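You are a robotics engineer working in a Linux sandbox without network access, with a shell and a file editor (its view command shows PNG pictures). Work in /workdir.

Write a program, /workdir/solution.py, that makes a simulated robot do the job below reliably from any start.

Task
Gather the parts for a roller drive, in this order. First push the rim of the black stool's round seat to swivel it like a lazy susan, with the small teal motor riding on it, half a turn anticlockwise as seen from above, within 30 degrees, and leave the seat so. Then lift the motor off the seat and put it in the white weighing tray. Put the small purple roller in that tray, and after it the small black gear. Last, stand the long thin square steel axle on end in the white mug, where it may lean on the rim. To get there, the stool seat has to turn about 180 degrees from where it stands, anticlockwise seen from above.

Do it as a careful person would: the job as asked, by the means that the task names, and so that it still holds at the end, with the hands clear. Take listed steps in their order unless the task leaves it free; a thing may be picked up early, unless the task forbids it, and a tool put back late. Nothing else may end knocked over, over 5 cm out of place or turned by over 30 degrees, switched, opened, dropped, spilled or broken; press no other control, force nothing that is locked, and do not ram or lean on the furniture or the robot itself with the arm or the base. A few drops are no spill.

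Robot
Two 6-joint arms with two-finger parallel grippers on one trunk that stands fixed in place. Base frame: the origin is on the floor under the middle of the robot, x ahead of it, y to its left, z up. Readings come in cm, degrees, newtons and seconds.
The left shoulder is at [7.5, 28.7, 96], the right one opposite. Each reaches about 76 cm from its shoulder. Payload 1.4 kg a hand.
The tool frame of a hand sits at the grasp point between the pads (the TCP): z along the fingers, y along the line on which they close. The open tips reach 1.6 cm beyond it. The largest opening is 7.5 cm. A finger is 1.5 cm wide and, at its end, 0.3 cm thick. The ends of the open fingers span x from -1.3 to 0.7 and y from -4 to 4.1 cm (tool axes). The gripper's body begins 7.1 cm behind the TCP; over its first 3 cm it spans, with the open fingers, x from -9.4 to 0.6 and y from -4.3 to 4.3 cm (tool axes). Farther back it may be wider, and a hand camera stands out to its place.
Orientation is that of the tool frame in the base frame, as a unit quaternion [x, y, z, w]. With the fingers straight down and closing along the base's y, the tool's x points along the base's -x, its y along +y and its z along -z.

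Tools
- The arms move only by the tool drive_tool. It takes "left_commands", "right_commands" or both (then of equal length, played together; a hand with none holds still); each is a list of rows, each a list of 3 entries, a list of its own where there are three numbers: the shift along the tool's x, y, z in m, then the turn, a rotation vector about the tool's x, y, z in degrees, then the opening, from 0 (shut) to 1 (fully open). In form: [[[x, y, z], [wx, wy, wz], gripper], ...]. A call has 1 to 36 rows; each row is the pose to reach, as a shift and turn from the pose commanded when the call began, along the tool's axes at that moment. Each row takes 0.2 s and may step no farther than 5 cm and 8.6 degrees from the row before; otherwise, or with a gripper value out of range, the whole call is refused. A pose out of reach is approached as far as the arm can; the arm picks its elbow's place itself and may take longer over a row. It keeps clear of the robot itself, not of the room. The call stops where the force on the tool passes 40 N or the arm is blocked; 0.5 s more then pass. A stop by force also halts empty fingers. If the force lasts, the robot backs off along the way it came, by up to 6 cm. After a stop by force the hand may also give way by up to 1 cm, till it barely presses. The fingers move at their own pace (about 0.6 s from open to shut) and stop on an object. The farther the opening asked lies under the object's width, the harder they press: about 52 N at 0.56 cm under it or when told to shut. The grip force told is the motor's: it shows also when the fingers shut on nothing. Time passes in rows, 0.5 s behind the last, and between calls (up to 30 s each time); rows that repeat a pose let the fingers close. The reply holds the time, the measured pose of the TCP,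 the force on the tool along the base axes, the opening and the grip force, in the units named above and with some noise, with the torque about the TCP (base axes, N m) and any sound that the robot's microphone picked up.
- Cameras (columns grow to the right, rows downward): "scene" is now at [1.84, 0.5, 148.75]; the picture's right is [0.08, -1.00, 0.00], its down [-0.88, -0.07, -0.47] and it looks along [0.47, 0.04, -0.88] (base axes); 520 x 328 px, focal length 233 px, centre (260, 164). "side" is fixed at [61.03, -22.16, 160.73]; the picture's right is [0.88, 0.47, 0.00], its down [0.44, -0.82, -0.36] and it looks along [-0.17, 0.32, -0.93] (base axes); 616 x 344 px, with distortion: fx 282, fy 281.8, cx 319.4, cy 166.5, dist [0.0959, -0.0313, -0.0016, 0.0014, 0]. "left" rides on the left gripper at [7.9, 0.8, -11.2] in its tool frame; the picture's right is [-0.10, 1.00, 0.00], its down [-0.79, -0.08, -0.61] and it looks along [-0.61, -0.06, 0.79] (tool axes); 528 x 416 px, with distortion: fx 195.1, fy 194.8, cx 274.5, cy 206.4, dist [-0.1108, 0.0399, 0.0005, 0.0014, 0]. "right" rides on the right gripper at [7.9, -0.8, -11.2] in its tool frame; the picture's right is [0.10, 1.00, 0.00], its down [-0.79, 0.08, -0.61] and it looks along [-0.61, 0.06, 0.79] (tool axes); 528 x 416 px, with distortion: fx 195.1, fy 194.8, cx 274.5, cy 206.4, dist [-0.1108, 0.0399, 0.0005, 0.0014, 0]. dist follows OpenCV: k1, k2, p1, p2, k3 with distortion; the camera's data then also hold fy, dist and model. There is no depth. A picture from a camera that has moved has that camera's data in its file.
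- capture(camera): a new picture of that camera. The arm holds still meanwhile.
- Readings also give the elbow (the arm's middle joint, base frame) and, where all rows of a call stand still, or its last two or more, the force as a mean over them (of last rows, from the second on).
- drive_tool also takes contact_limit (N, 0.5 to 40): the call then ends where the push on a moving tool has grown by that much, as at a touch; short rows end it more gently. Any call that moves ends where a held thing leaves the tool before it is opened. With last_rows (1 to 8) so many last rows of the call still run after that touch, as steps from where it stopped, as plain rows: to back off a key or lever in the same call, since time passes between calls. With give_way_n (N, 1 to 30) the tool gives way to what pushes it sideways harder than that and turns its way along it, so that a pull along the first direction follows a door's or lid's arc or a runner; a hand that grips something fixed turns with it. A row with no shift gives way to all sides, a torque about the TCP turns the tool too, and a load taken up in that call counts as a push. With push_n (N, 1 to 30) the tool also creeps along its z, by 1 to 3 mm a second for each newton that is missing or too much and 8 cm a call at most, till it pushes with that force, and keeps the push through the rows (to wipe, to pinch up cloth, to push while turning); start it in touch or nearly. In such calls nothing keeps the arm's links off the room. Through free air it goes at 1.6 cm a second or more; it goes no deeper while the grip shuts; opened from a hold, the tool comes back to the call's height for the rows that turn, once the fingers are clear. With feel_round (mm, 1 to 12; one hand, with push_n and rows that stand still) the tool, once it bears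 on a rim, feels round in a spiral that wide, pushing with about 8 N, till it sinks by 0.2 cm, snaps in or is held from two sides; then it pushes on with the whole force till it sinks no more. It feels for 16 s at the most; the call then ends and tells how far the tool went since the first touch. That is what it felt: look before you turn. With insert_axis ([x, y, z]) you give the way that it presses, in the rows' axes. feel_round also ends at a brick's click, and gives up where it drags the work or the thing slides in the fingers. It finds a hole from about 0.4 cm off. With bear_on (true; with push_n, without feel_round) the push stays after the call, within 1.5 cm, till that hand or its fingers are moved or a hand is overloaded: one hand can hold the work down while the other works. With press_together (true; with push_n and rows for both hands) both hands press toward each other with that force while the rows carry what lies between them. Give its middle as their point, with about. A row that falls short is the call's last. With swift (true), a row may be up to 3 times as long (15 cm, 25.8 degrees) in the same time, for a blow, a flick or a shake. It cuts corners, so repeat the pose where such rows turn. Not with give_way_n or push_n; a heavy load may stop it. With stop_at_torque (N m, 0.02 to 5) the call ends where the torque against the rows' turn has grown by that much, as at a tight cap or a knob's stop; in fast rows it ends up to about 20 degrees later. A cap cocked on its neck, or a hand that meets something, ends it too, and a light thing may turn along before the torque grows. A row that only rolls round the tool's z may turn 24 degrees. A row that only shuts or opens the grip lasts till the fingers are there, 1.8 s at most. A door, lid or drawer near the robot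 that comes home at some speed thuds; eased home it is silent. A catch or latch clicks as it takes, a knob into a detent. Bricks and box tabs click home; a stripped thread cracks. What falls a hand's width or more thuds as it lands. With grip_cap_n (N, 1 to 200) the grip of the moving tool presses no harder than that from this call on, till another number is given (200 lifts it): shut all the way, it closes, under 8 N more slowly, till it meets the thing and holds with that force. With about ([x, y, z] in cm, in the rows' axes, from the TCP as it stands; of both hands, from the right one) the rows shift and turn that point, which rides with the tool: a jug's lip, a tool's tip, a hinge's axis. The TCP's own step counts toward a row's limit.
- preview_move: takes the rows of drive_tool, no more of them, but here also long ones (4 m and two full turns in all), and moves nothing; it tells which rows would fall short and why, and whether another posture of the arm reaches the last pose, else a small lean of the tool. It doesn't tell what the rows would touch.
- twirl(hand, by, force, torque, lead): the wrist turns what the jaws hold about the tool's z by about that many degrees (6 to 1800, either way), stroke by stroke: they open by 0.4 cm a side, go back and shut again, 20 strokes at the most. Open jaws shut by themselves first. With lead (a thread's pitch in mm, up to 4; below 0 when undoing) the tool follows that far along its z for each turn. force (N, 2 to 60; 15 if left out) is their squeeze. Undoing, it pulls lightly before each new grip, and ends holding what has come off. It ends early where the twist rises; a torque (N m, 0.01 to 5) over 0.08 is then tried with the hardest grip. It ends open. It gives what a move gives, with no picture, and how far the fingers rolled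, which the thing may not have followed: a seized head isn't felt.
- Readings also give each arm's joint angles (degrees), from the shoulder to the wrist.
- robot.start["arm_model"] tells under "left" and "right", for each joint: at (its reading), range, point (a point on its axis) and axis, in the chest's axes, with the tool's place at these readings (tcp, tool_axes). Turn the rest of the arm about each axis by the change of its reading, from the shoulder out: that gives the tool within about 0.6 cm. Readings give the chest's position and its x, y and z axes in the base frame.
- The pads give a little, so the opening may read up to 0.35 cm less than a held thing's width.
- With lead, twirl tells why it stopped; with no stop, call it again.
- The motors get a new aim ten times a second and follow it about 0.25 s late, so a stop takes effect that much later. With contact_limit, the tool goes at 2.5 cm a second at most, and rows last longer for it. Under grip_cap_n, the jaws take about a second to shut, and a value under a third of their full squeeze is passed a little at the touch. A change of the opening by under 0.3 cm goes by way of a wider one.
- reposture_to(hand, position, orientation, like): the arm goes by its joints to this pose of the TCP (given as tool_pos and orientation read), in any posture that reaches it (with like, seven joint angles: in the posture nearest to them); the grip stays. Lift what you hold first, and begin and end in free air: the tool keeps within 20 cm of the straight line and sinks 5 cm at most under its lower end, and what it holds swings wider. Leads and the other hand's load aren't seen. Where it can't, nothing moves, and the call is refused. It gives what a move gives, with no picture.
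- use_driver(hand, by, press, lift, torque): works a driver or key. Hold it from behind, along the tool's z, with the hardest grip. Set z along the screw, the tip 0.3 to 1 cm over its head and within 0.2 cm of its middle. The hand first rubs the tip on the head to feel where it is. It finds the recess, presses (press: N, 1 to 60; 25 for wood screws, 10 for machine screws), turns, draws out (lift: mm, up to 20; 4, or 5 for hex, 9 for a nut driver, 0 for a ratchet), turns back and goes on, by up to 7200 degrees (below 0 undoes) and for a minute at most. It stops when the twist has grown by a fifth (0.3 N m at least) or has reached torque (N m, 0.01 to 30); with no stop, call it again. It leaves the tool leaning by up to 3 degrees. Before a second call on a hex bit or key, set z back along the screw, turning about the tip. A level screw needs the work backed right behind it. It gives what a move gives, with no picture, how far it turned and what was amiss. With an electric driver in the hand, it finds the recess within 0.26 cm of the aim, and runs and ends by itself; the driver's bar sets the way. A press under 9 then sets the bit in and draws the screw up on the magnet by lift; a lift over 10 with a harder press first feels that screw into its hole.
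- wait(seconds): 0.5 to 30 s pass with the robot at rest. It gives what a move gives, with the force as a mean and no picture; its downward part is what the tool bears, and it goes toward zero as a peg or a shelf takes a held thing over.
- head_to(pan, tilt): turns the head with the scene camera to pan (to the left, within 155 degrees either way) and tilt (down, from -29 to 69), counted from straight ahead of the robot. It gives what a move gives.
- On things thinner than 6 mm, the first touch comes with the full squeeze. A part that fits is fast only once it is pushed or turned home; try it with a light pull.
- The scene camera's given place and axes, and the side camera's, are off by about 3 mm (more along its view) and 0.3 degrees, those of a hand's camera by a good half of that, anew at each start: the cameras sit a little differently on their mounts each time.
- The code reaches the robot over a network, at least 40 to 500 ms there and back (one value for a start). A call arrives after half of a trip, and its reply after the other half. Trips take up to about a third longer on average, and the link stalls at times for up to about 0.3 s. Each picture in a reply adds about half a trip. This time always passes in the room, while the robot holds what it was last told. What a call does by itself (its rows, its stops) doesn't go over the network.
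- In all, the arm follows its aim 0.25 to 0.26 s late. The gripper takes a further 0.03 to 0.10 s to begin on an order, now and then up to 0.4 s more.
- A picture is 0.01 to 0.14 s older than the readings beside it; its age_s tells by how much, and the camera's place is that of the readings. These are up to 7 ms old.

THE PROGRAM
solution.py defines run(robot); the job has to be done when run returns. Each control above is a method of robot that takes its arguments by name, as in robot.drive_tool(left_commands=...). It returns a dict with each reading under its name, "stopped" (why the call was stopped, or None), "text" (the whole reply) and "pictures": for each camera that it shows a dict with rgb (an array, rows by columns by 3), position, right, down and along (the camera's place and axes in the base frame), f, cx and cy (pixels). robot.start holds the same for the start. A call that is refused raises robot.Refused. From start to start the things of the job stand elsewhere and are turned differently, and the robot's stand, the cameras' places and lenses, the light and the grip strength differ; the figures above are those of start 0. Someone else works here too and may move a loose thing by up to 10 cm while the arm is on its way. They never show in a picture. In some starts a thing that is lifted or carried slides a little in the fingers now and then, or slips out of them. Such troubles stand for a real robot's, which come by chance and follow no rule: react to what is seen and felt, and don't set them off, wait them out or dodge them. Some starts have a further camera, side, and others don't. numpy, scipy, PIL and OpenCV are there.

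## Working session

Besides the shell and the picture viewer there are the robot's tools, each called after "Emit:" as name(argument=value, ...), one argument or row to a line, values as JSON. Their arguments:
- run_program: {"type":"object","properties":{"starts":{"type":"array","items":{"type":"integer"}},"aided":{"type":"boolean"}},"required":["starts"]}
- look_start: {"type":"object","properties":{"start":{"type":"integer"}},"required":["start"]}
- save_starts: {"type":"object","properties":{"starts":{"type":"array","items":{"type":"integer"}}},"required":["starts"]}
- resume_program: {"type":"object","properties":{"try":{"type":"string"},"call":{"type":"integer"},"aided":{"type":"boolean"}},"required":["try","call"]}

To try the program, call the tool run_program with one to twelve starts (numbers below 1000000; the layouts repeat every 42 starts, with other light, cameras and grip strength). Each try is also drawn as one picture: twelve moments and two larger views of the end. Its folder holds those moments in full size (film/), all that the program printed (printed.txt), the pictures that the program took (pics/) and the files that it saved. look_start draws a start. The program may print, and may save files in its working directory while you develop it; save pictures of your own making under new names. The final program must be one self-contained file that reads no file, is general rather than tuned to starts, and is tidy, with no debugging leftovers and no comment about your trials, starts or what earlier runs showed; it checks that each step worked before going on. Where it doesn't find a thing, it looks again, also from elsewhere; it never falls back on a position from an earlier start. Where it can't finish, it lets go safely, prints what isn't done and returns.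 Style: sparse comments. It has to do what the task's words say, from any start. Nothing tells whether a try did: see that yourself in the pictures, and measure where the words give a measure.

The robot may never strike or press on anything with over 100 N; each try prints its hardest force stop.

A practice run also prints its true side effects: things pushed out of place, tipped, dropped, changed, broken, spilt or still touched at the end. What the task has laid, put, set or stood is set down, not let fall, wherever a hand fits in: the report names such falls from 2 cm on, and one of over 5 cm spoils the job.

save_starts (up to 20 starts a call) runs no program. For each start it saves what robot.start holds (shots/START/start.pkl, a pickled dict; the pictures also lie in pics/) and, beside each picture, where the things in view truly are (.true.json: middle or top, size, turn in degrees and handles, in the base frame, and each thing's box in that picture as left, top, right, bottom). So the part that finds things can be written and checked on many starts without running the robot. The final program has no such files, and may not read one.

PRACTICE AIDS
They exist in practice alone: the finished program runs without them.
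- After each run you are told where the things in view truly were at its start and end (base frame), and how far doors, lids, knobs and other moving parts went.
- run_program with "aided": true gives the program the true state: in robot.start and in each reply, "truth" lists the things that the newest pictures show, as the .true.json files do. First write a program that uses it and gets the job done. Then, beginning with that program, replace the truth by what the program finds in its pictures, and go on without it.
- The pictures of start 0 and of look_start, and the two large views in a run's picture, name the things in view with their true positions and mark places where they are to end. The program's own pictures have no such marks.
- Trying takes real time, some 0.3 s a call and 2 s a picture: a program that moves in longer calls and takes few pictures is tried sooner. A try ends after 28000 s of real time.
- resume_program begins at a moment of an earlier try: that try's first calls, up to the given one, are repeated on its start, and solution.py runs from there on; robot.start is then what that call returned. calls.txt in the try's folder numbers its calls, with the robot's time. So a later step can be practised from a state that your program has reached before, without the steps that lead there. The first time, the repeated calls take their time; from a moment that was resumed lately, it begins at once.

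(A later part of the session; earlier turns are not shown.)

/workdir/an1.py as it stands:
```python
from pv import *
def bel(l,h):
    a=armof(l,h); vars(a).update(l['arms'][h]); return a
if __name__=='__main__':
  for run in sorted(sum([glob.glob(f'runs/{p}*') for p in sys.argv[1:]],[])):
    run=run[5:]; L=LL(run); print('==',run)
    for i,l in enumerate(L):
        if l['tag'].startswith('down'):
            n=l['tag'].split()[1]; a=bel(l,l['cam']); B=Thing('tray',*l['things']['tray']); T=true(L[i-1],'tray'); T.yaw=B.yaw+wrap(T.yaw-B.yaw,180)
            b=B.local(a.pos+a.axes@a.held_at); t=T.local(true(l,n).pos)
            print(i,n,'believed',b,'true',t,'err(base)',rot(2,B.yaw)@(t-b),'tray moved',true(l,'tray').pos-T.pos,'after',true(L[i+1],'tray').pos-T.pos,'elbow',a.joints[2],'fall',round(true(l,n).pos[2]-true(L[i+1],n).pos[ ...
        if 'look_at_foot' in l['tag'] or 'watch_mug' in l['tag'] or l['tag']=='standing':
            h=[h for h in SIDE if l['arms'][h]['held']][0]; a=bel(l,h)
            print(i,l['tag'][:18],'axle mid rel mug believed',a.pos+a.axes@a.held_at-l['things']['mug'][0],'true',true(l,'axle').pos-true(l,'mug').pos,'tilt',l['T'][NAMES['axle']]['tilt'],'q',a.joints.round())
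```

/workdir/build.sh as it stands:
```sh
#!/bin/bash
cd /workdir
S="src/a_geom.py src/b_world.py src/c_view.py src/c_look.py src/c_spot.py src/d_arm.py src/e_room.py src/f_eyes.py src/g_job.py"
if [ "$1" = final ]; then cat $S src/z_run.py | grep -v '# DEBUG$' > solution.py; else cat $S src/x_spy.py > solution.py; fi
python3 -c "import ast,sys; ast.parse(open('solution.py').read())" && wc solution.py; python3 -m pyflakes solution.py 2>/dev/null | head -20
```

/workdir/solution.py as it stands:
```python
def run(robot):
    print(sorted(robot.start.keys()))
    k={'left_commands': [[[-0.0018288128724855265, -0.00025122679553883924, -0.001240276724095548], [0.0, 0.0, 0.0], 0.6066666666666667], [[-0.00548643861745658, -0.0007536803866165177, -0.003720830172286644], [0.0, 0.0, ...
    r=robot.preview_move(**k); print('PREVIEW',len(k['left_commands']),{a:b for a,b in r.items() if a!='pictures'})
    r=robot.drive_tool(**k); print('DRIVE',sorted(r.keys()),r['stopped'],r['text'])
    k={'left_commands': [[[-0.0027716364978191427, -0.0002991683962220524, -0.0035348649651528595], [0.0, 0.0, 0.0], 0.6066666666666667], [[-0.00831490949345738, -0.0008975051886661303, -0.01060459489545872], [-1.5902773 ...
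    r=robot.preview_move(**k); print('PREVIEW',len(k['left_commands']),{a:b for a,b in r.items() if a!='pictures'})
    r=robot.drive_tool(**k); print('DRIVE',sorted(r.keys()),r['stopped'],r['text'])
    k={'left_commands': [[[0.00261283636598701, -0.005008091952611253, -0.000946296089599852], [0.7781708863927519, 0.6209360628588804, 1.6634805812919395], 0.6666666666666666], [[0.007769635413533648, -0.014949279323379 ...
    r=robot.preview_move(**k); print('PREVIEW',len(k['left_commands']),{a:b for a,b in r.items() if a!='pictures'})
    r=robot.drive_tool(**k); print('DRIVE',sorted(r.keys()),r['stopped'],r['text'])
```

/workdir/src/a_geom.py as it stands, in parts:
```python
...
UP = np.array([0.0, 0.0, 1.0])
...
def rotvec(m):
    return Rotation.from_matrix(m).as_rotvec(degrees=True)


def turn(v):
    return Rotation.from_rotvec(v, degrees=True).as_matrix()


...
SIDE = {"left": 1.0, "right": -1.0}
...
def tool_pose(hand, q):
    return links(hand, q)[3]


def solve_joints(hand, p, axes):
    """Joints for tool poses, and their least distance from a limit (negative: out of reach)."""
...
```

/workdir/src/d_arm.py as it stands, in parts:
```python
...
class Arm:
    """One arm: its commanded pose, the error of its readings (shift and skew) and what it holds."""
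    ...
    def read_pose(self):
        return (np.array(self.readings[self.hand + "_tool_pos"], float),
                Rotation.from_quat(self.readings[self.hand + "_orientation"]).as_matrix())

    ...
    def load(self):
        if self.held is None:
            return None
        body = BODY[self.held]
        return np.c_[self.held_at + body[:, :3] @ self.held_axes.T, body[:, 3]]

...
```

Emit:
resume_program(
  try="013_start54",
  call=85,
)

```text
start 54: the program ran to its end; ended at 207 s after 6 calls; force stops 0; side effects: none; picture: runs/014_start54/film.png
truly, at the start (base frame, cm): stool seat middle [50.0, -5.0, 46.3], turned to -0.0 degrees (shut 0.0, open 360.0); spare motor middle [53.2, 2.5, 51.1], turned -19.0 degrees; weighing tray middle [77.9, 7.5, 76.2], turned 139.0 degrees; roller middle [59.1, -13.8, 75.0], turned 69.0 degrees; small spur gear middle [60.0, -6.6, 74.6], turned -95.0 degrees; square axle middle [72.1, -25.0, 74.3], turned 0.0 degrees; mug middle [59.8, 16.3, 78.7], turned -24.0 degrees; lid middle [62.0, 30.0, 95.0], turned -90.0 degrees
truly, at the end (base frame, cm): stool seat middle [50.0, -5.0, 46.3], turned to 179.3 degrees (shut 0.0, open 360.0); spare motor middle [76.5, 7.4, 75.9], turned -94.0 degrees; weighing tray middle [77.9, 7.5, 76.2], turned 139.0 degrees; roller middle [59.1, -13.8, 75.0], turned 69.0 degrees; small spur gear middle [60.0, -6.6, 74.6], turned -95.0 degrees; square axle middle [72.1, -25.0, 74.3], turned 0.0 degrees; mug middle [59.8, 16.3, 78.7], turned -24.0 degrees; sponge middle [74.0, 25.0, 75.6]; water bottle middle [62.0, 30.0, 84.6], turned -90.0 degrees; lid middle [62.0, 30.0, 95.0], turned -90.0 degrees; claw button middle [79.9, -19.1, 78.4],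 slid to -0.0 (shut 0.0, open 0.2); lift stick middle [77.6, -21.3, 79.7], turned to -0.0 degrees (shut -24.0, open 24.0); conveyor button middle [83.9, -18.4, 78.4], slid to -0.0 (shut 0.0, open 0.2); game controller middle [81.7, -17.8, 75.9], turned -170.0 degrees; controller power button middle [82.1, -19.8, 78.4], slid to -0.0 (shut 0.0, open 0.2); computer mouse middle [98.9, 7.4, 75.9], turned -28.0 degrees
truly, parts that move: stool seat turns from 0 (shut) to 360 (open) degrees: -0 at the start, -0.8 to 179.3 on the way, 179.3 at the end; hood flap turns from 0 (shut) to -75 (open) degrees: 0 at the start, 0 to 0 on the way, 0 at the end; omni wheel turns from 0 (shut) to 360 (open) degrees: 0 at the start, 0 to 0 on the way, 0 at the end; rear clamp turns from -40 (shut) to 0 (open) degrees: 0 at the start, 0 to 0 on the way, 0 at the end; surface cleaner trigger turns from 0 (shut) to 20 (open) degrees: -0 at the start, -0 to -0 on the way, -0 at the end; lift stick turns from -24 (shut) to 24 (open) degrees: -0 at the start, -0 to -0 on the way, -0 at the end; claw button slides from 0 (shut) to 2 (open) mm: -0 at the start, -0 to -0 on the way, -0 at the end; controller power button slides from 0 (shut) to 2 (open) mm: -0 at the start, -0 to -0 on the way, -0 at the end
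ct_force', 'left_elbow', 'left_grip_force', 'left_gripper_width', 'left_joint angles', 'left_moment', 'left_orientation', 'left_tool_pos', 'pictures', 'right_contact_force', 'right_elbow', 'right_grip_force', 'right_gripper_width', 'right_joint angles', 'right_moment', 'right_orientation', 'right_tool_pos', 'stopped', 'text', 'time_s'] None time_s: 201.0
left_tool_pos: [75.46, 8.34, 83.09]
left_orientation: [0.026, 0.832, -0.115, 0.542]
left_contact_force: [-4.9, 1.0, 0.1]
left_moment: [0.0, -0.13, 0.01]
left_gripper_width: 4.56
left_grip_force: 0.1
left_joint angles: [17.4, 76.7, 0.0, 40.2, -4.1, 93.4, 11.6]
left_elbow: [32.4, 21.69, 102.1]
right_tool_pos: [22.55, -46.51, 105.72]
right_orientation: [0.379, 0.916, -0.049, 0.121]
right_contact_force: [0.7, -0.2, 0.0]
right_moment: [0.02, 0.0, 0.0]
right_gripper_width: 0.0
right_grip_force: 37.2
right_joint angles: [-45.0, -9.8, 0.0, 94.9, 79.9, 90.0, 0.0]
right_elbow: [4.22, -28.2, 122.02]
left joints allow a turn about the tool's z of: [130.0, -100.0]
chest position: [-0.0, -0.0, 96.0]
chest axes: [[1.0, 0.0, 0.0], [0.0, 1.0, 0.0], [0.0, 0.0, 1.0]]
head pan, tilt: [-6.2, 52.0]
PREVIEW 24 {'stopped': None, 'text': 'every row is in reach', 'every row is in reach': ''}
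DRIVE ['chest axes', 'chest position', 'head pan, tilt', "left joints allow a turn about the tool's z of", 'left_contact_force', 'left_elbow', 'left_grip_force', 'left_gripper_width', 'left_joint angles', 'left_moment', 'left_orientation', 'left_tool_pos', 'pictures', 'right_contact_force', 'right_elbow', 'right_grip_force', 'right_gripper_width', 'right_joint angles', 'right_moment', 'right_orientation', 'right_tool_pos', 'stopped', 'text', 'time_s'] None time_s: 206.8
left_tool_pos: [68.06, 5.59, 82.44]
left_orientation: [0.866, 0.407, 0.246, 0.154]
left_contact_force: [-0.9, 0.9, -0.2]
left_moment: [-0.07, 0.02, 0.01]
left_gripper_width: 4.96
left_grip_force: 0.1
left_joint angles: [27.9, 79.9, 0.0, 22.6, 45.6, 101.5, -105.0]
left_elbow: [30.7, 16.9, 100.59]
right_tool_pos: [22.55, -46.51, 105.72]
right_orientation: [0.379, 0.916, -0.049, 0.12]
right_contact_force: [0.5, -1.3, 0.6]
right_moment: [0.01, -0.03, 0.0]
right_gripper_width: 0.0
right_grip_force: 37.0
right_joint angles: [-45.0, -9.8, 0.0, 95.0, 79.9, 90.0, 0.0]
right_elbow: [4.22, -28.2, 122.02]
left joints allow a turn about the tool's z of: [10.0, 0.0]
chest position: [-0.0, -0.0, 96.0]
chest axes: [[1.0, 0.0, 0.0], [0.0, 1.0, 0.0], [0.0, 0.0, 1.0]]
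head pan, tilt: [-6.2, 52.0]
```

```bash
cd /workdir && grep -v "^right_\|^chest\|^head" runs/014_start54/printed.txt | sed -e "s/\['chest axes.*'time_s'\]/KEYS/" | cut -c1-600 | head -50; grep -o "DRIVE \[.*\]" runs/014_start54/printed.txt | head -1
```

```text
['arm_model', 'chest axes', 'chest position', 'head pan, tilt', 'left hand out of reach, approached as far as the arm can', "left joints allow a turn about the tool's z of", 'left_contact_force', 'left_elbow', 'left_grip_force', 'left_gripper_width', 'left_joint angles', 'left_mean force', 'left_moment', 'left_orientation', 'left_tool_pos', 'pictures', 'right_contact_force', 'right_elbow', 'right_grip_force', 'right_gripper_width', 'right_joint angles', 'right_mean force', 'right_moment', 'right_orientation', 'right_tool_pos', 'stopped', 'text', 'time_s']
PREVIEW 9 {'stopped': None, 'text': 'left hand would fall short: row 1, 2 (row 1: the arm is stretched; short by 0.9 cm and 0.0 degrees; another posture of the arm reaches the last pose)', 'left hand would fall short': 'row 1, 2 (row 1: the arm is stretched; short by 0.9 cm and 0.0 degrees; another posture of the arm reaches the last pose)'}
DRIVE KEYS None time_s: 199.0
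left_tool_pos: [76.13, 8.08, 79.64]
left_orientation: [0.027, 0.844, -0.109, 0.524]
left_contact_force: [3.5, -0.7, -0.6]
left_moment: [0.06, 0.08, -0.03]
left_gripper_width: 4.56
left_grip_force: 0.1
left_joint angles: [17.4, 91.1, 0.0, 16.5, 7.7, 93.4, 11.6]
left_elbow: [33.09, 21.49, 95.51]
left hand out of reach, approached as far as the arm can: row 1 (row 1: the arm is stretched; short by 0.9 cm and 0.0 degrees)
left joints allow a turn about the tool's z of: [10.0, -100.0]
PREVIEW 4 {'stopped': None, 'text': 'every row is in reach', 'every row is in reach': ''}
DRIVE KEYS None time_s: 201.0
left_tool_pos: [75.46, 8.34, 83.09]
left_orientation: [0.026, 0.832, -0.115, 0.542]
left_contact_force: [-4.9, 1.0, 0.1]
left_moment: [0.0, -0.13, 0.01]
left_gripper_width: 4.56
left_grip_force: 0.1
left_joint angles: [17.4, 76.7, 0.0, 40.2, -4.1, 93.4, 11.6]
left_elbow: [32.4, 21.69, 102.1]
left joints allow a turn about the tool's z of: [130.0, -100.0]
PREVIEW 24 {'stopped': None, 'text': 'every row is in reach', 'every row is in reach': ''}
DRIVE KEYS None time_s: 206.8
left_tool_pos: [68.06, 5.59, 82.44]
left_orientation: [0.866, 0.407, 0.246, 0.154]
left_contact_force: [-0.9, 0.9, -0.2]
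left_moment: [-0.07, 0.02, 0.01]
left_gripper_width: 4.96
left_grip_force: 0.1
left_joint angles: [27.9, 79.9, 0.0, 22.6, 45.6, 101.5, -105.0]
left_elbow: [30.7, 16.9, 100.59]
left joints allow a turn about the tool's z of: [10.0, 0.0]
DRIVE ['chest axes', 'chest position', 'head pan, tilt', 'left hand out of reach, approached as far as the arm can', "left joints allow a turn about the tool's z of", 'left_contact_force', 'left_elbow', 'left_grip_force', 'left_gripper_width', 'left_joint angles', 'left_moment', 'left_orientation', 'left_tool_pos', 'pictures', 'right_contact_force', 'right_elbow', 'right_grip_force', 'right_gripper_width', 'right_joint angles', 'right_moment', 'right_orientation', 'right_tool_pos', 'stopped', 'text', 'time_s']
```

```bash
cd /workdir && ./build.sh >/dev/null; cat pv.py | head -40; cat > t20.py <<'E'
from an1 import *
for run in sys.argv[1:]:
  M=pickle.load(open(f'runs/{run}/moves.pkl','rb'))
  for m in M:
    for h in SIDE:
        k=m['k'].get(h+'_commands')
        if not k: continue
        A=bel(m,h); p=A.aim[0]+A.aim[1]@k[-1][0]*100; r=A.aim[1]@turn(np.array(k[-1][1]))
        rp,rr=A.read_pose(); q=np.array(m['r'][h+'_joint angles']); s=SIDE[h]; qq=np.array([-s*q[0],q[1],q[3],q[4],s*(q[5]-90),-s*q[6]])
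        fp,fr=tool_pose(h,qq); qa,sl=solve_joints(h,p,r)
        key=[v for kk,v in m['r'].items() if 'out of reach' in kk and kk.startswith(h)]
        print(m['n'],h[0],[t for t in m['tag'] if t not in('drive','run_through','line')][:2],'read-aim',rp-p,rotvec(rr@r.T).round(1),'fk-read',fp-rp,'el aim/read',qa[2].round(),qq[2],key[0][:60] if key else '')
E
python3 t20.py 013_start54 | head -64 | cut -c1-220
```

```text
import pickle,glob,time,sys,os
exec(''.join(open('/workdir/src/'+f).read() for f in('a_geom.py','b_world.py','c_view.py','c_look.py','c_spot.py')))
from lv import LL
from mont import mont
np.set_printoptions(precision=2,suppress=True,linewidth=200)
NAMES={'motor':'spare motor','roller':'roller','gear':'small spur gear','axle':'square axle','tray':'weighing tray','mug':'mug','seat':'stool seat'}
RUNS=['007_start0','007_start12','007_start14']+[f'008_start{s}' for s in (1,2,5,10,13,20,23,25,34,35,37,39)]
def true(l,n):
    t=l['T'][NAMES[n]]; p=np.array(t['centre']); yaw=t.get('yaw',0)+90*(n=='motor')
    return Thing(n,p-1.9*heading(yaw)*(n=='mug'),yaw)
def draw(view,o,pos,axes,half=None,size=260,gain=1):
    c=view.project(pos); half=half or int(1.5*o.radius*view.focal[0]/norm(pos-view.pos))+4; k=size/2/half
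    im=cv2.warpAffine(np.clip(view.rgb[:,:,::-1]*gain*(.75+.25*view.open[...,None]),0,255).astype('u1'),np.array([[k,0,size/2-k*c.real],[0,k,size/2-k*c.imag]]),(size,size),flags=cv2.INTER_CUBIC)
    eye=(view.pos-pos)@axes
    for (P,S,A,B),_ in o.groups:
        v=(((eye-P)*A).sum(1)>0)!=(((eye-P)*B).sum(1)>0)
        for u in (view.project(pos+P[v]@axes.T)-c)*k: cv2.circle(im,(int(round(size/2+u.real)),int(round(size/2+u.imag))),1,(0,0,255),-1)
    return im
exec(open('/workdir/src/d_arm.py').read())
def armof(l,h): return Arm(None,h,l['r'])
def seen(T,axes,tcp,shift,skew): return tcp+skew.T@(T-tcp-shift),skew.T@axes
def viewof(l,held=None):
    v=View(l['pic'])
    for h in SIDE:
        a=armof(l,h)
        if held and h==l['cam']:
            t=true(l,held); a.held=held; a.held_at=np.array([-.2,0,.9]); a.held_axes=rot(1,-30)
        a.mask(v,.2 if h==l['cam'] else 1.0)
    return v
PLATE=np.transpose(combos([-9.6,15.6],[-41,41],[89.3]))
def headview(l):
    v=viewof(l); v.hide(np.transpose(combos(np.linspace(5,15.6,3),np.linspace(-41,41,9),[89.3])),np.full(27,.8),True); return v
def benchspots(l,n,step=.6):
    seat=true(l,'seat').pos; by=-45. if seat[1]<-15 else 0.
    return at_height(seat+grid(np.arange(5,48,step),np.arange(-45,45,step)).reshape(-1,3)@rot(2,by).T,74+HEIGHT[n]/2)
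1 l ['follow', 'travel'] read-aim [-0.07  0.13  0.07] [0.  0.2 0.1] fk-read [ 0.01 -0.01 -0.01] el aim/read 95.0 94.7 
2 r ['follow', 'travel'] read-aim [0.09 0.08 0.06] [ 0.1  0.5 -0.1] fk-read [-0.04  0.01 -0.04] el aim/read 95.0 94.6 
7 r ['follow', 'travel'] read-aim [0.32 0.21 0.22] [ 0.6 -0.   0.2] fk-read [-0.01 -0.07 -0.03] el aim/read 119.0 118.8 
8 r ['follow', 'travel'] read-aim [0.1  0.04 0.18] [0.3 0.2 0.3] fk-read [ 0.01  0.05 -0.  ] el aim/read 109.0 109.7 
9 r ['settle', 'stroke'] read-aim [0.21 0.35 0.24] [ 0.6 -0.5  0.1] fk-read [-0.03  0.01 -0.04] el aim/read 108.0 108.1 
10 r ['stroke', 'turn_seat'] read-aim [-0.51 -0.19 -0.04] [-0.4  0.4  0.1] fk-read [-0.04 -0.05 -0.03] el aim/read 102.0 103.2 
11 r ['stroke', 'turn_seat'] read-aim [-1.39 -0.33 -0.25] [-0.9  1.8  1. ] fk-read [-0.03 -0.04 -0.03] el aim/read 101.0 102.0 
12 r ['stroke', 'turn_seat'] read-aim [-1.89 -0.39 -0.34] [-1.1  2.6  1.4] fk-read [ 0.05  0.02 -0.  ] el aim/read 100.0 101.4 
13 r ['stroke', 'turn_seat'] read-aim [-2.18 -1.11 -0.67] [-2.3  4.1 -1.1] fk-read [-0.    0.01 -0.01] el aim/read 87.0 87.8 
14 r ['stroke', 'turn_seat'] read-aim [-0.68 -0.05 -0.54] [-0.5  1.3  0.1] fk-read [ 0.02 -0.04 -0.  ] el aim/read 100.0 99.3 
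16 r ['follow', 'travel'] read-aim [ 0.03  0.05 -0.5 ] [0.1 0.1 0.6] fk-read [0.01 0.01 0.03] el aim/read 96.0 96.8 
17 r ['follow', 'travel'] read-aim [ 0.18  0.03 -0.35] [0.4 0.3 0.4] fk-read [ 0.   -0.03  0.04] el aim/read 95.0 95.4 
18 l ['follow', 'travel'] read-aim [0.13 0.2  0.39] [ 0.5 -0.3  0.5] fk-read [-0.04  0.01 -0.01] el aim/read 102.0 103.1 
19 l ['follow', 'travel'] read-aim [ 0.15 -0.03  0.34] [ 0.2 -0.   0.3] fk-read [ 0.01  0.   -0.01] el aim/read 92.0 92.4 
20 l ['settle', 'stroke'] read-aim [ 0.44 -0.05  0.4 ] [-0.2 -0.7  0.1] fk-read [ 0.04 -0.03  0.01] el aim/read 90.0 90.5 
21 l ['settle', 'stroke'] read-aim [ 0.45 -0.11  0.42] [-0.2 -0.4  0.2] fk-read [0.   0.02 0.01] el aim/read 91.0 90.7 
22 l ['stroke', 'turn_seat'] read-aim [-0.02  0.98  0.35] [1.1 0.8 1.3] fk-read [-0.03  0.04 -0.  ] el aim/read 84.0 85.0 
23 l ['stroke', 'turn_seat'] read-aim [0.14 1.98 0.39] [2.6 1.3 2.4] fk-read [ 0.02 -0.02 -0.01] el aim/read 82.0 83.2 
24 l ['stroke', 'turn_seat'] read-aim [0.2 1.9 0.4] [2.6 1.2 2.5] fk-read [ 0.   -0.02 -0.02] el aim/read 82.0 83.2 
25 l ['stroke', 'turn_seat'] read-aim [-0.85  1.07 -0.06] [ 2.2  1.7 -0.4] fk-read [ 0.03 -0.06  0.04] el aim/read 87.0 88.2 
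26 l ['stroke', 'turn_seat'] read-aim [-0.23  0.45 -0.36] [0.4 0.5 0.3] fk-read [0.02 0.01 0.02] el aim/read 100.0 99.7 
27 l ['follow', 'travel'] read-aim [-0.01  0.05 -0.64] [0.3 0.9 0.4] fk-read [ 0.03 -0.02  0.06] el aim/read 100.0 100.1 
28 l ['follow', 'travel'] read-aim [ 0.09 -0.14 -0.17] [-0.3 -0.1 -0.1] fk-read [-0.    0.02 -0.  ] el aim/read 95.0 95.4 
30 l ['follow', 'travel'] read-aim [-0.01  0.18  0.39] [0.4 0.1 0.6] fk-read [-0.01 -0.04 -0.01] el aim/read 101.0 101.6 
31 l ['follow', 'travel'] read-aim [0.04 0.09 0.33] [ 0.4 -0.   0.3] fk-read [-0.01 -0.02  0.01] el aim/read 92.0 92.8 
32 l ['settle', 'stroke'] read-aim [0.33 0.04 0.36] [-0.2 -0.7  0.1] fk-read [0.03 0.01 0.01] el aim/read 90.0 90.8 
33 l ['stroke', 'turn_seat'] read-aim [0.02 0.85 0.39] [0.7 0.8 0.9] fk-read [-0.02 -0.01 -0.03] el aim/read 83.0 84.3 
34 l ['stroke', 'turn_seat'] read-aim [-0.29  1.68  0.36] [1.9 2.  1.7] fk-read [ 0.01  0.02 -0.02] el aim/read 81.0 82.8 
35 l ['stroke', 'turn_seat'] read-aim [-0.33  1.92  0.35] [2.1 2.3 2. ] fk-read [-0.04  0.01 -0.  ] el aim/read 81.0 82.4 
36 l ['stroke', 'turn_seat'] read-aim [-1.64  0.36  0.25] [ 1.7  3.3 -1.8] fk-read [-0.01 -0.02  0.01] el aim/read 86.0 87.6 
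37 l ['stroke', 'turn_seat'] read-aim [ 0.02  0.14 -0.06] [ 0.2  0.4 -0.3] fk-read [-0.02 -0.03  0.01] el aim/read 98.0 97.8 
38 l ['follow', 'travel'] read-aim [ 0.07 -0.06 -0.33] [ 0.3 -0.2  0.3] fk-read [-0.01 -0.01 -0.  ] el aim/read 91.0 91.1 
39 l ['follow', 'travel'] read-aim [0.2  0.18 0.03] [0.2 0.  0.1] fk-read [-0.03 -0.03  0.01] el aim/read 95.0 94.6 
41 l ['follow', 'travel'] read-aim [0.03 0.28 0.31] [0.5 0.1 0.7] fk-read [-0.01  0.01 -0.01] el aim/read 101.0 102.0 
42 l ['follow', 'travel'] read-aim [0.22 0.12 0.31] [ 0.3 -0.2  0.6] fk-read [-0.01  0.04 -0.  ] el aim/read 94.0 94.9 
43 l ['settle', 'stroke'] read-aim [ 0.37 -0.04  0.43] [-0.1 -0.7  0. ] fk-read [0.04 0.03 0.02] el aim/read 93.0 93.1 
44 l ['settle', 'stroke'] read-aim [ 0.26 -0.    0.4 ] [ 0.1 -0.2 -0.1] fk-read [-0.06  0.04 -0.02] el aim/read 93.0 93.0 
45 l ['stroke', 'turn_seat'] read-aim [-0.18  1.12  0.24] [1.2 1.  1.1] fk-read [ 0.05 -0.05  0.05] el aim/read 86.0 86.8 
46 l ['stroke', 'turn_seat'] read-aim [-0.24  1.79  0.23] [2.2 1.6 1.8] fk-read [-0.   -0.03  0.01] el aim/read 84.0 85.7 
47 l ['stroke', 'turn_seat'] read-aim [-0.75  1.36 -0.11] [2.5 1.5 0.1] fk-read [-0.01  0.03 -0.  ] el aim/read 90.0 91.3 
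48 l ['stroke', 'turn_seat'] read-aim [ 0.11  0.13 -0.09] [0.3 0.2 0.5] fk-read [ 0.04 -0.05  0.03] el aim/read 103.0 102.2 
51 l ['follow', 'travel'] read-aim [-0.02 -0.21  0.48] [-0.5 -0.3  0.4] fk-read [ 0.04 -0.01 -0.02] el aim/read 85.0 85.3 
52 l ['follow', 'travel'] read-aim [ 0.11 -0.18  0.51] [-0.3 -0.5  0.2] fk-read [-0.04 -0.04  0.02] el aim/read 67.0 68.2 
54 l ['settle', 'pick:motor'] read-aim [ 0.26 -0.07  0.56] [-0.4 -0.3  0.2] fk-read [-0.02 -0.02  0.01] el aim/read 57.0 58.2 
55 l ['settle', 'pick:motor'] read-aim [ 0.31 -0.11  0.64] [-0.4 -0.1  0.1] fk-read [-0.01  0.03 -0.05] el aim/read 57.0 57.8 
57 l ['settle', 'pick:motor'] read-aim [ 0.45 -0.14  0.54] [-0.3 -0.5  0.3] fk-read [ 0.02  0.01 -0.01] el aim/read 57.0 57.3 
58 l ['settle', 'pick:motor'] read-aim [ 0.32 -0.15  0.58] [-0.5 -0.5 -0. ] fk-read [ 0.06 -0.    0.06] el aim/read 42.0 43.3 
59 l ['set_grip', 'pick:motor'] read-aim [ 0.48 -0.34  0.79] [-0.9 -0.5  0.1] fk-read [ 0.03  0.01 -0.01] el aim/read 42.0 42.6 
61 l ['pick:motor', 'gather:motor'] read-aim [-1.19  0.8  -1.72] [1.4 1.9 0.1] fk-read [-0.01 -0.01 -0.03] el aim/read 54.0 54.0 
62 l ['pick:motor', 'gather:motor'] read-aim [-1.29  1.14 -1.89] [2.5 2.  0.5] fk-read [-0.02  0.02 -0.03] el aim/read 67.0 67.2 
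64 l ['follow', 'travel'] read-aim [-0.79  0.35 -2.64] [ 1.7  2.8 -0.1] fk-read [-0.03  0.   -0.01] el aim/read 43.0 43.2 
65 l ['follow', 'travel'] read-aim [-0.93  0.1  -2.4 ] [ 1.2  3.2 -0.5] fk-read [0.01 0.02 0.03] el aim/read 44.0 44.9 
67 l ['follow', 'travel'] read-aim [-0.73  0.11 -1.41] [ 0.7  3.2 -0.5] fk-read [-0.   -0.02 -0.02] el aim/read 31.0 31.2 
69 l ['settle', 'put_in_tray:motor'] read-aim [-0.81  0.2  -1.31] [1.4 2.9 0.2] fk-read [0.03 0.04 0.  ] el aim/read 32.0 33.0 
70 l ['settle', 'put_in_tray:motor'] read-aim [-0.73  0.19 -1.77] [1.3 2.8 0.2] fk-read [ 0.03 -0.    0.03] el aim/read 32.0 32.4 
71 l ['settle', 'put_in_tray:motor'] read-aim [-0.72  0.2  -1.77] [1.3 2.8 0.2] fk-read [ 0.02 -0.01  0.03] el aim/read 32.0 32.4 
72 l ['settle', 'put_in_tray:motor'] read-aim [-0.72  0.2  -1.77] [1.3 2.8 0.2] fk-read [ 0.02 -0.01  0.03] el aim/read 32.0 32.4 
73 l ['settle', 'put_in_tray:motor'] read-aim [-0.72  0.2  -1.76] [1.3 2.8 0.2] fk-read [ 0.02 -0.01  0.02] el aim/read 32.0 32.4 
74 l ['settle', 'put_in_tray:motor'] read-aim [-0.75  0.22 -1.23] [1.3 2.7 0.2] fk-read [ 0.02 -0.02  0.08] el aim/read 31.0 32.0 
75 l ['settle', 'put_in_tray:motor'] read-aim [-0.77  0.22 -1.87] [1.4 2.8 0.2] fk-read [-0.01 -0.02  0.03] el aim/read 28.0 29.2 
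76 l ['settle', 'put_in_tray:motor'] read-aim [-0.84  0.25 -2.46] [1.4 2.8 0.2] fk-read [-0.03 -0.03 -0.03] el aim/read 28.0 29.9 
77 l ['settle', 'put_in_tray:motor'] read-aim [-0.82  0.31 -2.49] [1.4 2.8 0.2] fk-read [-0.03 -0.03 -0.01] el aim/read 28.0 29.9 
78 l ['settle', 'put_in_tray:motor'] read-aim [-0.99  0.36 -2.85] [1.5 3.5 0.1] fk-read [0.05 0.03 0.05] el aim/read 28.0 29.5 
79 l ['settle', 'put_in_tray:motor'] read-aim [-0.76  0.36 -1.68] [1.4 3.1 0. ] fk-read [-0.01 -0.05  0.04] el aim/read 28.0 29.3 
```

```bash
cd /workdir && python3 t20.py 013_start54 | sed -n 64,72p | cut -c1-240; for s in 44 45 47 64 65 67 69 76 77 79 81; do echo == $s; python3 t20.py 013_start$s | grep -m1 -B2 -A2 "row" | cut -c1-240; done
```

```text
79 l ['settle', 'put_in_tray:motor'] read-aim [-0.76  0.36 -1.68] [1.4 3.1 0. ] fk-read [-0.01 -0.05  0.04] el aim/read 28.0 29.3 
80 l ['settle', 'put_in_tray:motor'] read-aim [-0.73  0.38 -1.48] [1.3 2.8 0.2] fk-read [ 0.01 -0.01  0.08] el aim/read 28.0 29.5 
81 l ['settle', 'put_in_tray:motor'] read-aim [-0.75  0.36 -1.38] [1.4 2.9 0. ] fk-read [ 0.01 -0.05  0.01] el aim/read 28.0 29.2 
82 l ['settle', 'put_in_tray:motor'] read-aim [-0.72  0.3  -1.37] [1.4 2.8 0.1] fk-read [-0.01 -0.   -0.03] el aim/read 28.0 29.2 
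83 l ['settle', 'put_in_tray:motor'] read-aim [-0.71  0.3  -1.46] [ 1.3  2.9 -0. ] fk-read [0.   0.03 0.06] el aim/read 28.0 29.0 
85 l ['set_grip', 'release'] read-aim [-1.01  0.46 -1.77] [1.7 3.7 0. ] fk-read [-0.   -0.03 -0.01] el aim/read 28.0 30.3 row 1 (row 1: the arm is stretched; short by 0.0 cm and 4.0 
86 l ['put_in_tray:motor', 'gather:motor'] read-aim [ 0.39 -0.18 -5.36] [1.8 4.4 0. ] fk-read [ 0.01  0.06 -0.03] el aim/read 42.0 16.7 row 1 (row 1: the arm is stretched; short by 0.9 cm and 0.0 
87 l ['put_in_tray:motor', 'gather:motor'] read-aim [ 0.81 -0.21 -4.63] [1.5 3.  0.1] fk-read [0.03 0.   0.  ] el aim/read 52.0 40.4 row 1 (row 1: the arm is stretched; short by 0.9 cm and 0.0 
89 l ['follow', 'travel'] read-aim [ 0.46 -0.46 -5.01] [ 1.8  4.6 -0.2] fk-read [ 0.01  0.03 -0.04] el aim/read 44.0 21.8 row 1 (row 1: the arm is stretched; short by 0.9 cm and 0.0 
== 44
== 45
== 47
== 64
217 l ['settle', 'put_in_tray:gear'] read-aim [ 0.36 -0.12  1.38] [-0.8 -1.4 -0.1] fk-read [-0.    0.03  0.02] el aim/read 30.0 30.5 
218 l ['settle', 'put_in_tray:gear'] read-aim [ 0.53 -0.29  1.55] [-1.3 -3.  -0.2] fk-read [ 0.01 -0.04 -0.02] el aim/read 33.0 32.3 
220 l ['set_grip', 'release'] read-aim [ 0.62 -0.35  1.83] [-1.6 -3.6 -0.2] fk-read [0.01 0.01 0.05] el aim/read 33.0 32.5 row 1 (row 1: the arm is stretched; short by 0.0 cm and 4.0 
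221 l ['put_in_tray:gear', 'gather:gear'] read-aim [-0.48  0.28 -1.24] [-1.3 -2.9 -0.3] fk-read [ 0.01  0.02 -0.03] el aim/read 28.0 40.1 row 1 (row 1: the arm is stretched; short by 0.0 cm and 4.0 
222 l ['put_in_tray:gear', 'gather:gear'] read-aim [-0.57  0.52 -1.47] [-1.  -2.  -0.5] fk-read [ 0.   -0.05  0.07] el aim/read 53.0 59.9 row 1 (row 1: the arm is stretched; short by 0.0 cm and 4.0 
== 65
== 67
== 69
== 76
== 77
== 79
== 81
```

```bash
cd /workdir && for s in 44 45 47 65 77; do echo == $s; python3 t20.py 013_start$s | grep -m1 -B1 -A3 "'release'" | cut -c1-150; done; echo; python3 t20.py 013_start64 | grep "'follow'" | cut -c1-120 | awk 'NR%4==0'
```

```text
== 44
63 l ['lower', 'put_in_tray:motor'] read-aim [-0.5  -0.2   0.19] [ 0.3  1.1 -0.4] fk-read [-0.01 -0.01  0.02] el aim/read 37.0 37.2 
65 l ['set_grip', 'release'] read-aim [-0.36 -0.21  0.3 ] [ 0.1  0.7 -0.4] fk-read [ 0.01 -0.05  0.04] el aim/read 37.0 37.2 
66 l ['put_in_tray:motor', 'gather:motor'] read-aim [-0.28 -0.02 -1.62] [ 0.4  1.3 -0.4] fk-read [0.02 0.06 0.03] el aim/read 32.0 33.3 
67 l ['put_in_tray:motor', 'gather:motor'] read-aim [-0.1   0.23 -1.03] [ 0.4  1.2 -0.3] fk-read [-0.01 -0.03  0.  ] el aim/read 47.0 47.0 
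69 l ['follow', 'travel'] read-aim [0.2  0.08 0.29] [-0.5 -0.5  0.3] fk-read [0.03 0.01 0.01] el aim/read 44.0 44.4 
== 45
84 l ['settle', 'put_in_tray:motor'] read-aim [-0.49  0.32 -0.8 ] [ 1.   2.2 -0.3] fk-read [ 0.   -0.03  0.03] el aim/read 28.0 27.5 
86 l ['set_grip', 'release'] read-aim [-0.54  0.4  -0.81] [ 1.2  2.3 -0.3] fk-read [0.02 0.04 0.02] el aim/read 28.0 28.5 
87 l ['put_in_tray:motor', 'gather:motor'] read-aim [-0.15  0.24 -1.44] [0.5 0.8 0.1] fk-read [-0.    0.03 -0.03] el aim/read 39.0 38.6 
88 l ['put_in_tray:motor', 'gather:motor'] read-aim [-0.11  0.44 -1.43] [ 0.7  1.2 -0.1] fk-read [0.03 0.03 0.05] el aim/read 53.0 52.4 
90 l ['follow', 'travel'] read-aim [-0.02  0.23 -1.06] [-0.2  0.8  0.2] fk-read [-0.01 -0.05  0.02] el aim/read 44.0 44.2 
== 47
76 l ['settle', 'put_in_tray:motor'] read-aim [-0.79 -0.13 -1.48] [0.5 3.  0.1] fk-read [-0.   -0.04  0.03] el aim/read 42.0 43.4 
78 l ['set_grip', 'release'] read-aim [-0.36 -0.17 -0.71] [0.2 1.  0.2] fk-read [-0.04 -0.02 -0.08] el aim/read 42.0 43.5 
79 l ['put_in_tray:motor', 'gather:motor'] read-aim [-0.09 -0.17 -1.17] [ 0.2  0.7 -0.1] fk-read [-0.01  0.03 -0.02] el aim/read 46.0 45.6 
80 l ['put_in_tray:motor', 'gather:motor'] read-aim [-0.14 -0.25 -1.17] [0.1 1.2 0.2] fk-read [ 0.02 -0.07  0.05] el aim/read 63.0 62.8 
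82 l ['follow', 'travel'] read-aim [-0.05  0.24 -1.1 ] [-0.2  1.   0.5] fk-read [-0.02  0.04 -0.04] el aim/read 49.0 49.4 
== 65
82 l ['settle', 'put_in_tray:motor'] read-aim [-0.74  0.16 -1.37] [0.9 2.4 0.2] fk-read [-0.   -0.03  0.03] el aim/read 28.0 30.0 
84 l ['set_grip', 'release'] read-aim [-0.19 -0.08 -0.46] [0.1 0.5 0.1] fk-read [-0.05 -0.06 -0.01] el aim/read 28.0 28.3 
85 l ['put_in_tray:motor', 'gather:motor'] read-aim [-0.23  0.04 -1.63] [0.4 0.9 0. ] fk-read [-0.03  0.02 -0.05] el aim/read 29.0 29.8 
86 l ['put_in_tray:motor', 'gather:motor'] read-aim [ 0.09 -0.18 -0.53] [0.1 0.3 0.1] fk-read [0.03 0.03 0.04] el aim/read 52.0 50.9 
88 l ['follow', 'travel'] read-aim [-0.15  0.18 -1.3 ] [0.1 1.2 0. ] fk-read [ 0.02 -0.03 -0.03] el aim/read 46.0 46.1 
== 77
78 l ['settle', 'put_in_tray:motor'] read-aim [-0.71  0.16 -1.57] [ 1.2  2.9 -0.2] fk-read [0.02 0.05 0.01] el aim/read 28.0 28.7 
80 l ['set_grip', 'release'] read-aim [-0.32  0.11 -0.83] [ 0.6  1.8 -0.2] fk-read [-0.03 -0.01  0.  ] el aim/read 28.0 27.6 
81 l ['put_in_tray:motor', 'gather:motor'] read-aim [-0.18 -0.02 -1.65] [ 0.6  1.1 -0.3] fk-read [-0.    0.05  0.  ] el aim/read 34.0 33.6 
82 l ['put_in_tray:motor', 'gather:motor'] read-aim [-0.09  0.23 -1.31] [ 0.5  1.3 -0.3] fk-read [-0.02 -0.05 -0.05] el aim/read 52.0 51.1 
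84 l ['follow', 'travel'] read-aim [ 0.08  0.13 -1.13] [-0.2  0.6  0.2] fk-read [ 0.01  0.03 -0.02] el aim/read 44.0 44.2 

8 l ['follow', 'travel'] read-aim [0.33 0.18 0.25] [ 0.4 -0.1  0.7] fk-read [-0.07  0.   -0.03] el aim/read 112.0 112.0 
19 l ['follow', 'travel'] read-aim [0.21 0.32 0.21] [ 0.3 -0.2  0.8] fk-read [-0.01  0.01  0.01] el aim/read 110.0 110.7
30 r ['follow', 'travel'] read-aim [0.25 0.2  0.34] [0.1 0.2 0. ] fk-read [-0.03 -0.08 -0.03] el aim/read 104.0 104.0 
49 l ['follow', 'travel'] read-aim [0.04 0.02 0.34] [-0.1  0.1 -0.1] fk-read [ 0.03 -0.02  0.03] el aim/read 86.0 86.4 
65 l ['follow', 'travel'] read-aim [-0.89  0.23 -1.55] [ 1.7  2.9 -0.2] fk-read [-0.01 -0.02  0.03] el aim/read 33.0 34.
85 l ['follow', 'travel'] read-aim [-0.12  0.18  0.42] [-0.5  0.4  0.4] fk-read [-0.02  0.07 -0.06] el aim/read 61.0 61.
124 l ['follow', 'travel'] read-aim [-0.1   0.48 -1.46] [0.5 1.2 0.6] fk-read [0.02 0.04 0.04] el aim/read 45.0 45.2 
144 l ['follow', 'travel'] read-aim [0.13 0.17 0.59] [-0.4 -0.3 -0.3] fk-read [-0.01 -0.01 -0.01] el aim/read 82.0 82.7 
164 l ['follow', 'travel'] read-aim [ 0.04  0.37 -0.96] [0.6 0.5 0.4] fk-read [0.03 0.01 0.02] el aim/read 76.0 76.4 
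184 l ['follow', 'travel'] read-aim [ 0.16  0.39 -0.73] [0.6 0.2 0.5] fk-read [ 0.   -0.01 -0.02] el aim/read 80.0 79.5 
204 l ['follow', 'travel'] read-aim [0.12 0.25 0.48] [-0.3 -0.6  0.4] fk-read [-0.03  0.02 -0.05] el aim/read 45.0 45.9 
227 l ['follow', 'travel'] read-aim [-0.96  1.11 -4.13] [-1.3 -3.5 -0.9] fk-read [0.04 0.02 0.01] el aim/read 95.0 107.2
249 r ['follow', 'travel'] read-aim [0.   0.01 0.36] [-0.6 -0.1 -0.3] fk-read [-0.03  0.01 -0.01] el aim/read 46.0 46.7 
266 l ['follow', 'travel'] read-aim [-1.26  0.61 -2.  ] [-1.7 -2.5 -0. ] fk-read [0.01 0.04 0.  ] el aim/read 104.0 113.
295 l ['follow', 'travel'] read-aim [-1.14  0.81 -4.57] [-1.9 -3.2 -0.3] fk-read [ 0.02 -0.    0.01] el aim/read 95.0 10Traceback (most recent call last):
  File "/workdir/t20.py", line 12, in <module>
    print(m['n'],h[0],[t for t in m['tag'] if t not in('drive','run_through','line')][:2],'read-aim',rp-p,rotvec(rr@r.T).round(1),'fk-read',fp-rp,'el aim/read',qa[2].round(),qq[2],key[0][:60] if key else '')
    ~~~~~^^^^^^^^^^^^^^^^^^^^^^^^^^^^^^^^^^^^^^^^^^^^^^^^^^^^^^^^^^^^^^^^^^^^^^^^^^^^^^^^^^^^^^^^^^^^^^^^^^^^^^^^^^^^^^^^^^^^^^^^^^^^^^^^^^^^^^^^^^^^^^^^^^^^^^^^^^^^^^^^^^^^^^^^^^^^^^^^^^^^^^^^^^^^^^^^^^^^^^
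BrokenPipeError: [Errno 32] Broken pipe
Traceback (most recent call last):
  File "/workdir/t20.py", line 12, in <module>
    print(m['n'],h[0],[t for t in m['tag'] if t not in('drive','run_through','line')][:2],'read-aim',rp-p,rotvec(rr@r.T).round(1),'fk-read',fp-rp,'el aim/read',qa[2].round(),qq[2],key[0][:60] if key else '')
    ~~~~~^^^^^^^^^^^^^^^^^^^^^^^^^^^^^^^^^^^^^^^^^^^^^^^^^^^^^^^^^^^^^^^^^^^^^^^^^^^^^^^^^^^^^^^^^^^^^^^^^^^^^^^^^^^^^^^^^^^^^^^^^^^^^^^^^^^^^^^^^^^^^^^^^^^^^^^^^^^^^^^^^^^^^^^^^^^^^^^^^^^^^^^^^^^^^^^^^^^^^^
BrokenPipeError: [Errno 32] Broken pipe
Traceback (most recent call last):
  File "/workdir/t20.py", line 12, in <module>
    print(m['n'],h[0],[t for t in m['tag'] if t not in('drive','run_through','line')][:2],'read-aim',rp-p,rotvec(rr@r.T).round(1),'fk-read',fp-rp,'el aim/read',qa[2].round(),qq[2],key[0][:60] if key else '')
    ~~~~~^^^^^^^^^^^^^^^^^^^^^^^^^^^^^^^^^^^^^^^^^^^^^^^^^^^^^^^^^^^^^^^^^^^^^^^^^^^^^^^^^^^^^^^^^^^^^^^^^^^^^^^^^^^^^^^^^^^^^^^^^^^^^^^^^^^^^^^^^^^^^^^^^^^^^^^^^^^^^^^^^^^^^^^^^^^^^^^^^^^^^^^^^^^^^^^^^^^^^^
BrokenPipeError: [Errno 32] Broken pipe
```

```bash
cd /workdir && python3 - <<'E'
import pickle
M={m['n']:m for m in pickle.load(open('runs/013_start54/moves.pkl','rb'))}
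aim=M[85]['arms']['left']['aim']; print(M[85]['k'])
src=''.join(open('src/'+f).read() for f in('a_geom.py','b_world.py','d_arm.py'))+f'''
def run(robot):
    np.set_printoptions(precision=2,suppress=True)
    R=dict(robot.start); a=Arm(robot,'left',R); a.aim=(np.array({aim[0].tolist()}),np.array({aim[1].tolist()})); a.grip=0
    for g in (0,0.6):
      for dz in (-0.6,-0.3,-0.1,0,0.1,0.2,0.3,0.5,1,2):
        r=robot.preview_move(left_commands=[[[0,0,dz/100],[0,0,0],g]]*3)
        q,s=solve_joints('left',a.aim[0]+dz*a.aim[1][:,2],a.aim[1]); print(g,dz,q[2].round(1),s.round(1),r['text'][:150])
    def show(t): print(t,'read-aim',a.read_pose()[0]-a.aim[0],rotvec(a.read_pose()[1]@a.aim[1].T),a.joints,R['time_s'])
    show('0')
    p=a.aim[0]+2*UP-2*a.aim[1][:,2]
    r=robot.reposture_to(hand='left',position=p.tolist(),orientation=Rotation.from_matrix(a.aim[1]).as_quat().tolist(),like=R['left_joint angles']); R.update(r); a.aim=(p,a.aim[1])
    show('rep'); print([k for k in r if not k.startswith(('left_','right_'))])
    for dz in (1.6,1.8,2,2.1,2.2,2.3,2.5,3,4):
        r=robot.preview_move(left_commands=[[[0,0,dz/100],[0,0,0],0]]*3)
        q,s=solve_joints('left',a.aim[0]+dz*a.aim[1][:,2],a.aim[1]); print(dz,q[2].round(1),s.round(1),r['text'][:150])
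'''
open('solution.py','w').write(src)
E
```

```text
{'left_commands': [[[0.0, 0.0, 0.0], [0.0, 0.0, 0.0], 0.6066666666666667], [[0.0, 0.0, 0.0], [0.0, 0.0, 0.0], 0.6066666666666667], [[0.0, 0.0, 0.0], [0.0, 0.0, 0.0], 0.6066666666666667]]}
```

Emit:
resume_program(
  try="013_start54",
  call=84,
)

```text
start 54: the program ran to its end; ended at 205 s after 30 calls; force stops 0; side effects: stock motor is still touched; picture: runs/015_start54/film.png
truly, at the start (base frame, cm): stool seat middle [50.0, -5.0, 46.3], turned to -0.0 degrees (shut 0.0, open 360.0); spare motor middle [53.2, 2.5, 51.1], turned -19.0 degrees; weighing tray middle [77.9, 7.5, 76.2], turned 139.0 degrees; roller middle [59.1, -13.8, 75.0], turned 69.0 degrees; small spur gear middle [60.0, -6.6, 74.6], turned -95.0 degrees; square axle middle [72.1, -25.0, 74.3], turned 0.0 degrees; mug middle [59.8, 16.3, 78.7], turned -24.0 degrees; lid middle [62.0, 30.0, 95.0], turned -90.0 degrees
truly, at the end (base frame, cm): stool seat middle [50.0, -5.0, 46.3], turned to 179.3 degrees (shut 0.0, open 360.0); spare motor middle [75.1, 7.9, 79.8], turned -105.0 degrees; weighing tray middle [76.5, 7.7, 76.2], turned 139.0 degrees; roller middle [59.1, -13.8, 75.0], turned 69.0 degrees; small spur gear middle [60.0, -6.6, 74.6], turned -95.0 degrees; square axle middle [72.1, -25.0, 74.3], turned 0.0 degrees; mug middle [59.8, 16.3, 78.7], turned -24.0 degrees; sponge middle [74.0, 25.0, 75.6]; water bottle middle [62.0, 30.0, 84.6], turned -90.0 degrees; computer mouse middle [98.9, 7.4, 75.9], turned -28.0 degrees; lid middle [62.0, 30.0, 95.0], turned -90.0 degrees; claw button middle [79.9, -19.1, 78.4], slid to -0.0 (shut 0.0, open 0.2); conveyor button middle [83.9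, -18.4, 78.4], slid to -0.0 (shut 0.0, open 0.2); game controller middle [81.7, -17.8, 75.9], turned -170.0 degrees; controller power button middle [82.1, -19.8, 78.4], slid to -0.0 (shut 0.0, open 0.2); lift stick middle [77.6, -21.3, 79.7], turned to -0.0 degrees (shut -24.0, open 24.0)
truly, parts that move: stool seat turns from 0 (shut) to 360 (open) degrees: -0 at the start, -0.8 to 179.3 on the way, 179.3 at the end; hood flap turns from 0 (shut) to -75 (open) degrees: 0 at the start, 0 to 0 on the way, 0 at the end; omni wheel turns from 0 (shut) to 360 (open) degrees: 0 at the start, 0 to 0 on the way, 0 at the end; rear clamp turns from -40 (shut) to 0 (open) degrees: 0 at the start, 0 to 0 on the way, 0 at the end; surface cleaner trigger turns from 0 (shut) to 20 (open) degrees: -0 at the start, -0 to -0 on the way, -0 at the end; lift stick turns from -24 (shut) to 24 (open) degrees: -0 at the start, -0 to -0 on the way, -0 at the end; claw button slides from 0 (shut) to 2 (open) mm: -0 at the start, -0 to -0 on the way, -0 at the end; controller power button slides from 0 (shut) to 2 (open) mm: -0 at the start, -0 to -0 on the way, -0 at the end
0 -0.6 36.0 16.0 every row is in reach
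0 -0.3 32.4 8.9 every row is in reach
0 -0.1 29.6 3.2 every row is in reach
0 0 28.0 0.0 every row is in reach
0 0.1 28.0 -0.7 every row is in reach
0 0.2 28.0 -1.5 every row is in reach
0 0.3 28.0 -2.2 every row is in reach
0 0.5 28.0 -3.7 every row is in reach
0 1 28.0 -7.4 left hand would fall short: row 1, 2, 3 (row 1: the arm is stretched; short by 0.6 cm and 0.0 degrees; no clear posture reaches the last pose from her
0 2 28.0 -15.0 left hand would fall short: row 1, 2, 3 (row 1: the arm is stretched; short by 1.6 cm and 0.0 degrees; no clear posture reaches the last pose from her
0.6 -0.6 36.0 16.0 every row is in reach
0.6 -0.3 32.4 8.9 every row is in reach
0.6 -0.1 29.6 3.2 every row is in reach
0.6 0 28.0 0.0 every row is in reach
0.6 0.1 28.0 -0.7 every row is in reach
0.6 0.2 28.0 -1.5 every row is in reach
0.6 0.3 28.0 -2.2 every row is in reach
0.6 0.5 28.0 -3.7 every row is in reach
0.6 1 28.0 -7.4 left hand would fall short: row 1, 2, 3 (row 1: the arm is stretched; short by 0.6 cm and 0.0 degrees; no clear posture reaches the last pose from her
0.6 2 28.0 -15.0 left hand would fall short: row 1, 2, 3 (row 1: the arm is stretched; short by 1.6 cm and 0.0 degrees; no clear posture reaches the last pose from her
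0 read-aim [-0.73  0.3  -1.44] [ 1.26  2.91 -0.02] [-17.4  86.2  29.   -1.7   3.4 -11.7] 195.7
rep read-aim [-0.35  0.23 -1.34] [0.77 1.29 0.03] [-17.5  74.   49.1 -11.3   3.5 -11.7] 202.3
['stopped', 'text', 'time_s', 'chest position', 'chest axes', 'head pan, tilt', 'pictures']
1.6 34.6 13.2 every row is in reach
1.8 32.1 8.3 every row is in reach
2 29.3 2.6 every row is in reach
2.1 28.0 -0.1 every row is in reach
2.2 28.0 -0.9 every row is in reach
2.3 28.0 -1.6 every row is in reach
2.5 28.0 -3.0 every row is in reach
3 28.0 -6.7 left hand would fall short: row 1, 2, 3 (row 1: the arm is stretched; short by 0.5 cm and 0.0 degrees; no clear posture reaches the last pose from her
4 28.0 -14.2 left hand would fall short: row 1, 2, 3 (row 1: the arm is stretched; short by 1.5 cm and 0.0 degrees; no clear posture reaches the last pose from her
```

```bash
cd /workdir && cat runs/015_start54/printed.txt | cut -c1-200
```

```text
0 -0.6 36.0 16.0 every row is in reach
0 -0.3 32.4 8.9 every row is in reach
0 -0.1 29.6 3.2 every row is in reach
0 0 28.0 0.0 every row is in reach
0 0.1 28.0 -0.7 every row is in reach
0 0.2 28.0 -1.5 every row is in reach
0 0.3 28.0 -2.2 every row is in reach
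0 0.5 28.0 -3.7 every row is in reach
0 1 28.0 -7.4 left hand would fall short: row 1, 2, 3 (row 1: the arm is stretched; short by 0.6 cm and 0.0 degrees; no clear posture reaches the last pose from her
0 2 28.0 -15.0 left hand would fall short: row 1, 2, 3 (row 1: the arm is stretched; short by 1.6 cm and 0.0 degrees; no clear posture reaches the last pose from her
0.6 -0.6 36.0 16.0 every row is in reach
0.6 -0.3 32.4 8.9 every row is in reach
0.6 -0.1 29.6 3.2 every row is in reach
0.6 0 28.0 0.0 every row is in reach
0.6 0.1 28.0 -0.7 every row is in reach
0.6 0.2 28.0 -1.5 every row is in reach
0.6 0.3 28.0 -2.2 every row is in reach
0.6 0.5 28.0 -3.7 every row is in reach
0.6 1 28.0 -7.4 left hand would fall short: row 1, 2, 3 (row 1: the arm is stretched; short by 0.6 cm and 0.0 degrees; no clear posture reaches the last pose from her
0.6 2 28.0 -15.0 left hand would fall short: row 1, 2, 3 (row 1: the arm is stretched; short by 1.6 cm and 0.0 degrees; no clear posture reaches the last pose from her
0 read-aim [-0.73  0.3  -1.44] [ 1.26  2.91 -0.02] [-17.4  86.2  29.   -1.7   3.4 -11.7] 195.7
rep read-aim [-0.35  0.23 -1.34] [0.77 1.29 0.03] [-17.5  74.   49.1 -11.3   3.5 -11.7] 202.3
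['stopped', 'text', 'time_s', 'chest position', 'chest axes', 'head pan, tilt', 'pictures']
1.6 34.6 13.2 every row is in reach
1.8 32.1 8.3 every row is in reach
2 29.3 2.6 every row is in reach
2.1 28.0 -0.1 every row is in reach
2.2 28.0 -0.9 every row is in reach
2.3 28.0 -1.6 every row is in reach
2.5 28.0 -3.0 every row is in reach
3 28.0 -6.7 left hand would fall short: row 1, 2, 3 (row 1: the arm is stretched; short by 0.5 cm and 0.0 degrees; no clear posture reaches the last pose from her
4 28.0 -14.2 left hand would fall short: row 1, 2, 3 (row 1: the arm is stretched; short by 1.5 cm and 0.0 degrees; no clear posture reaches the last pose from her
```

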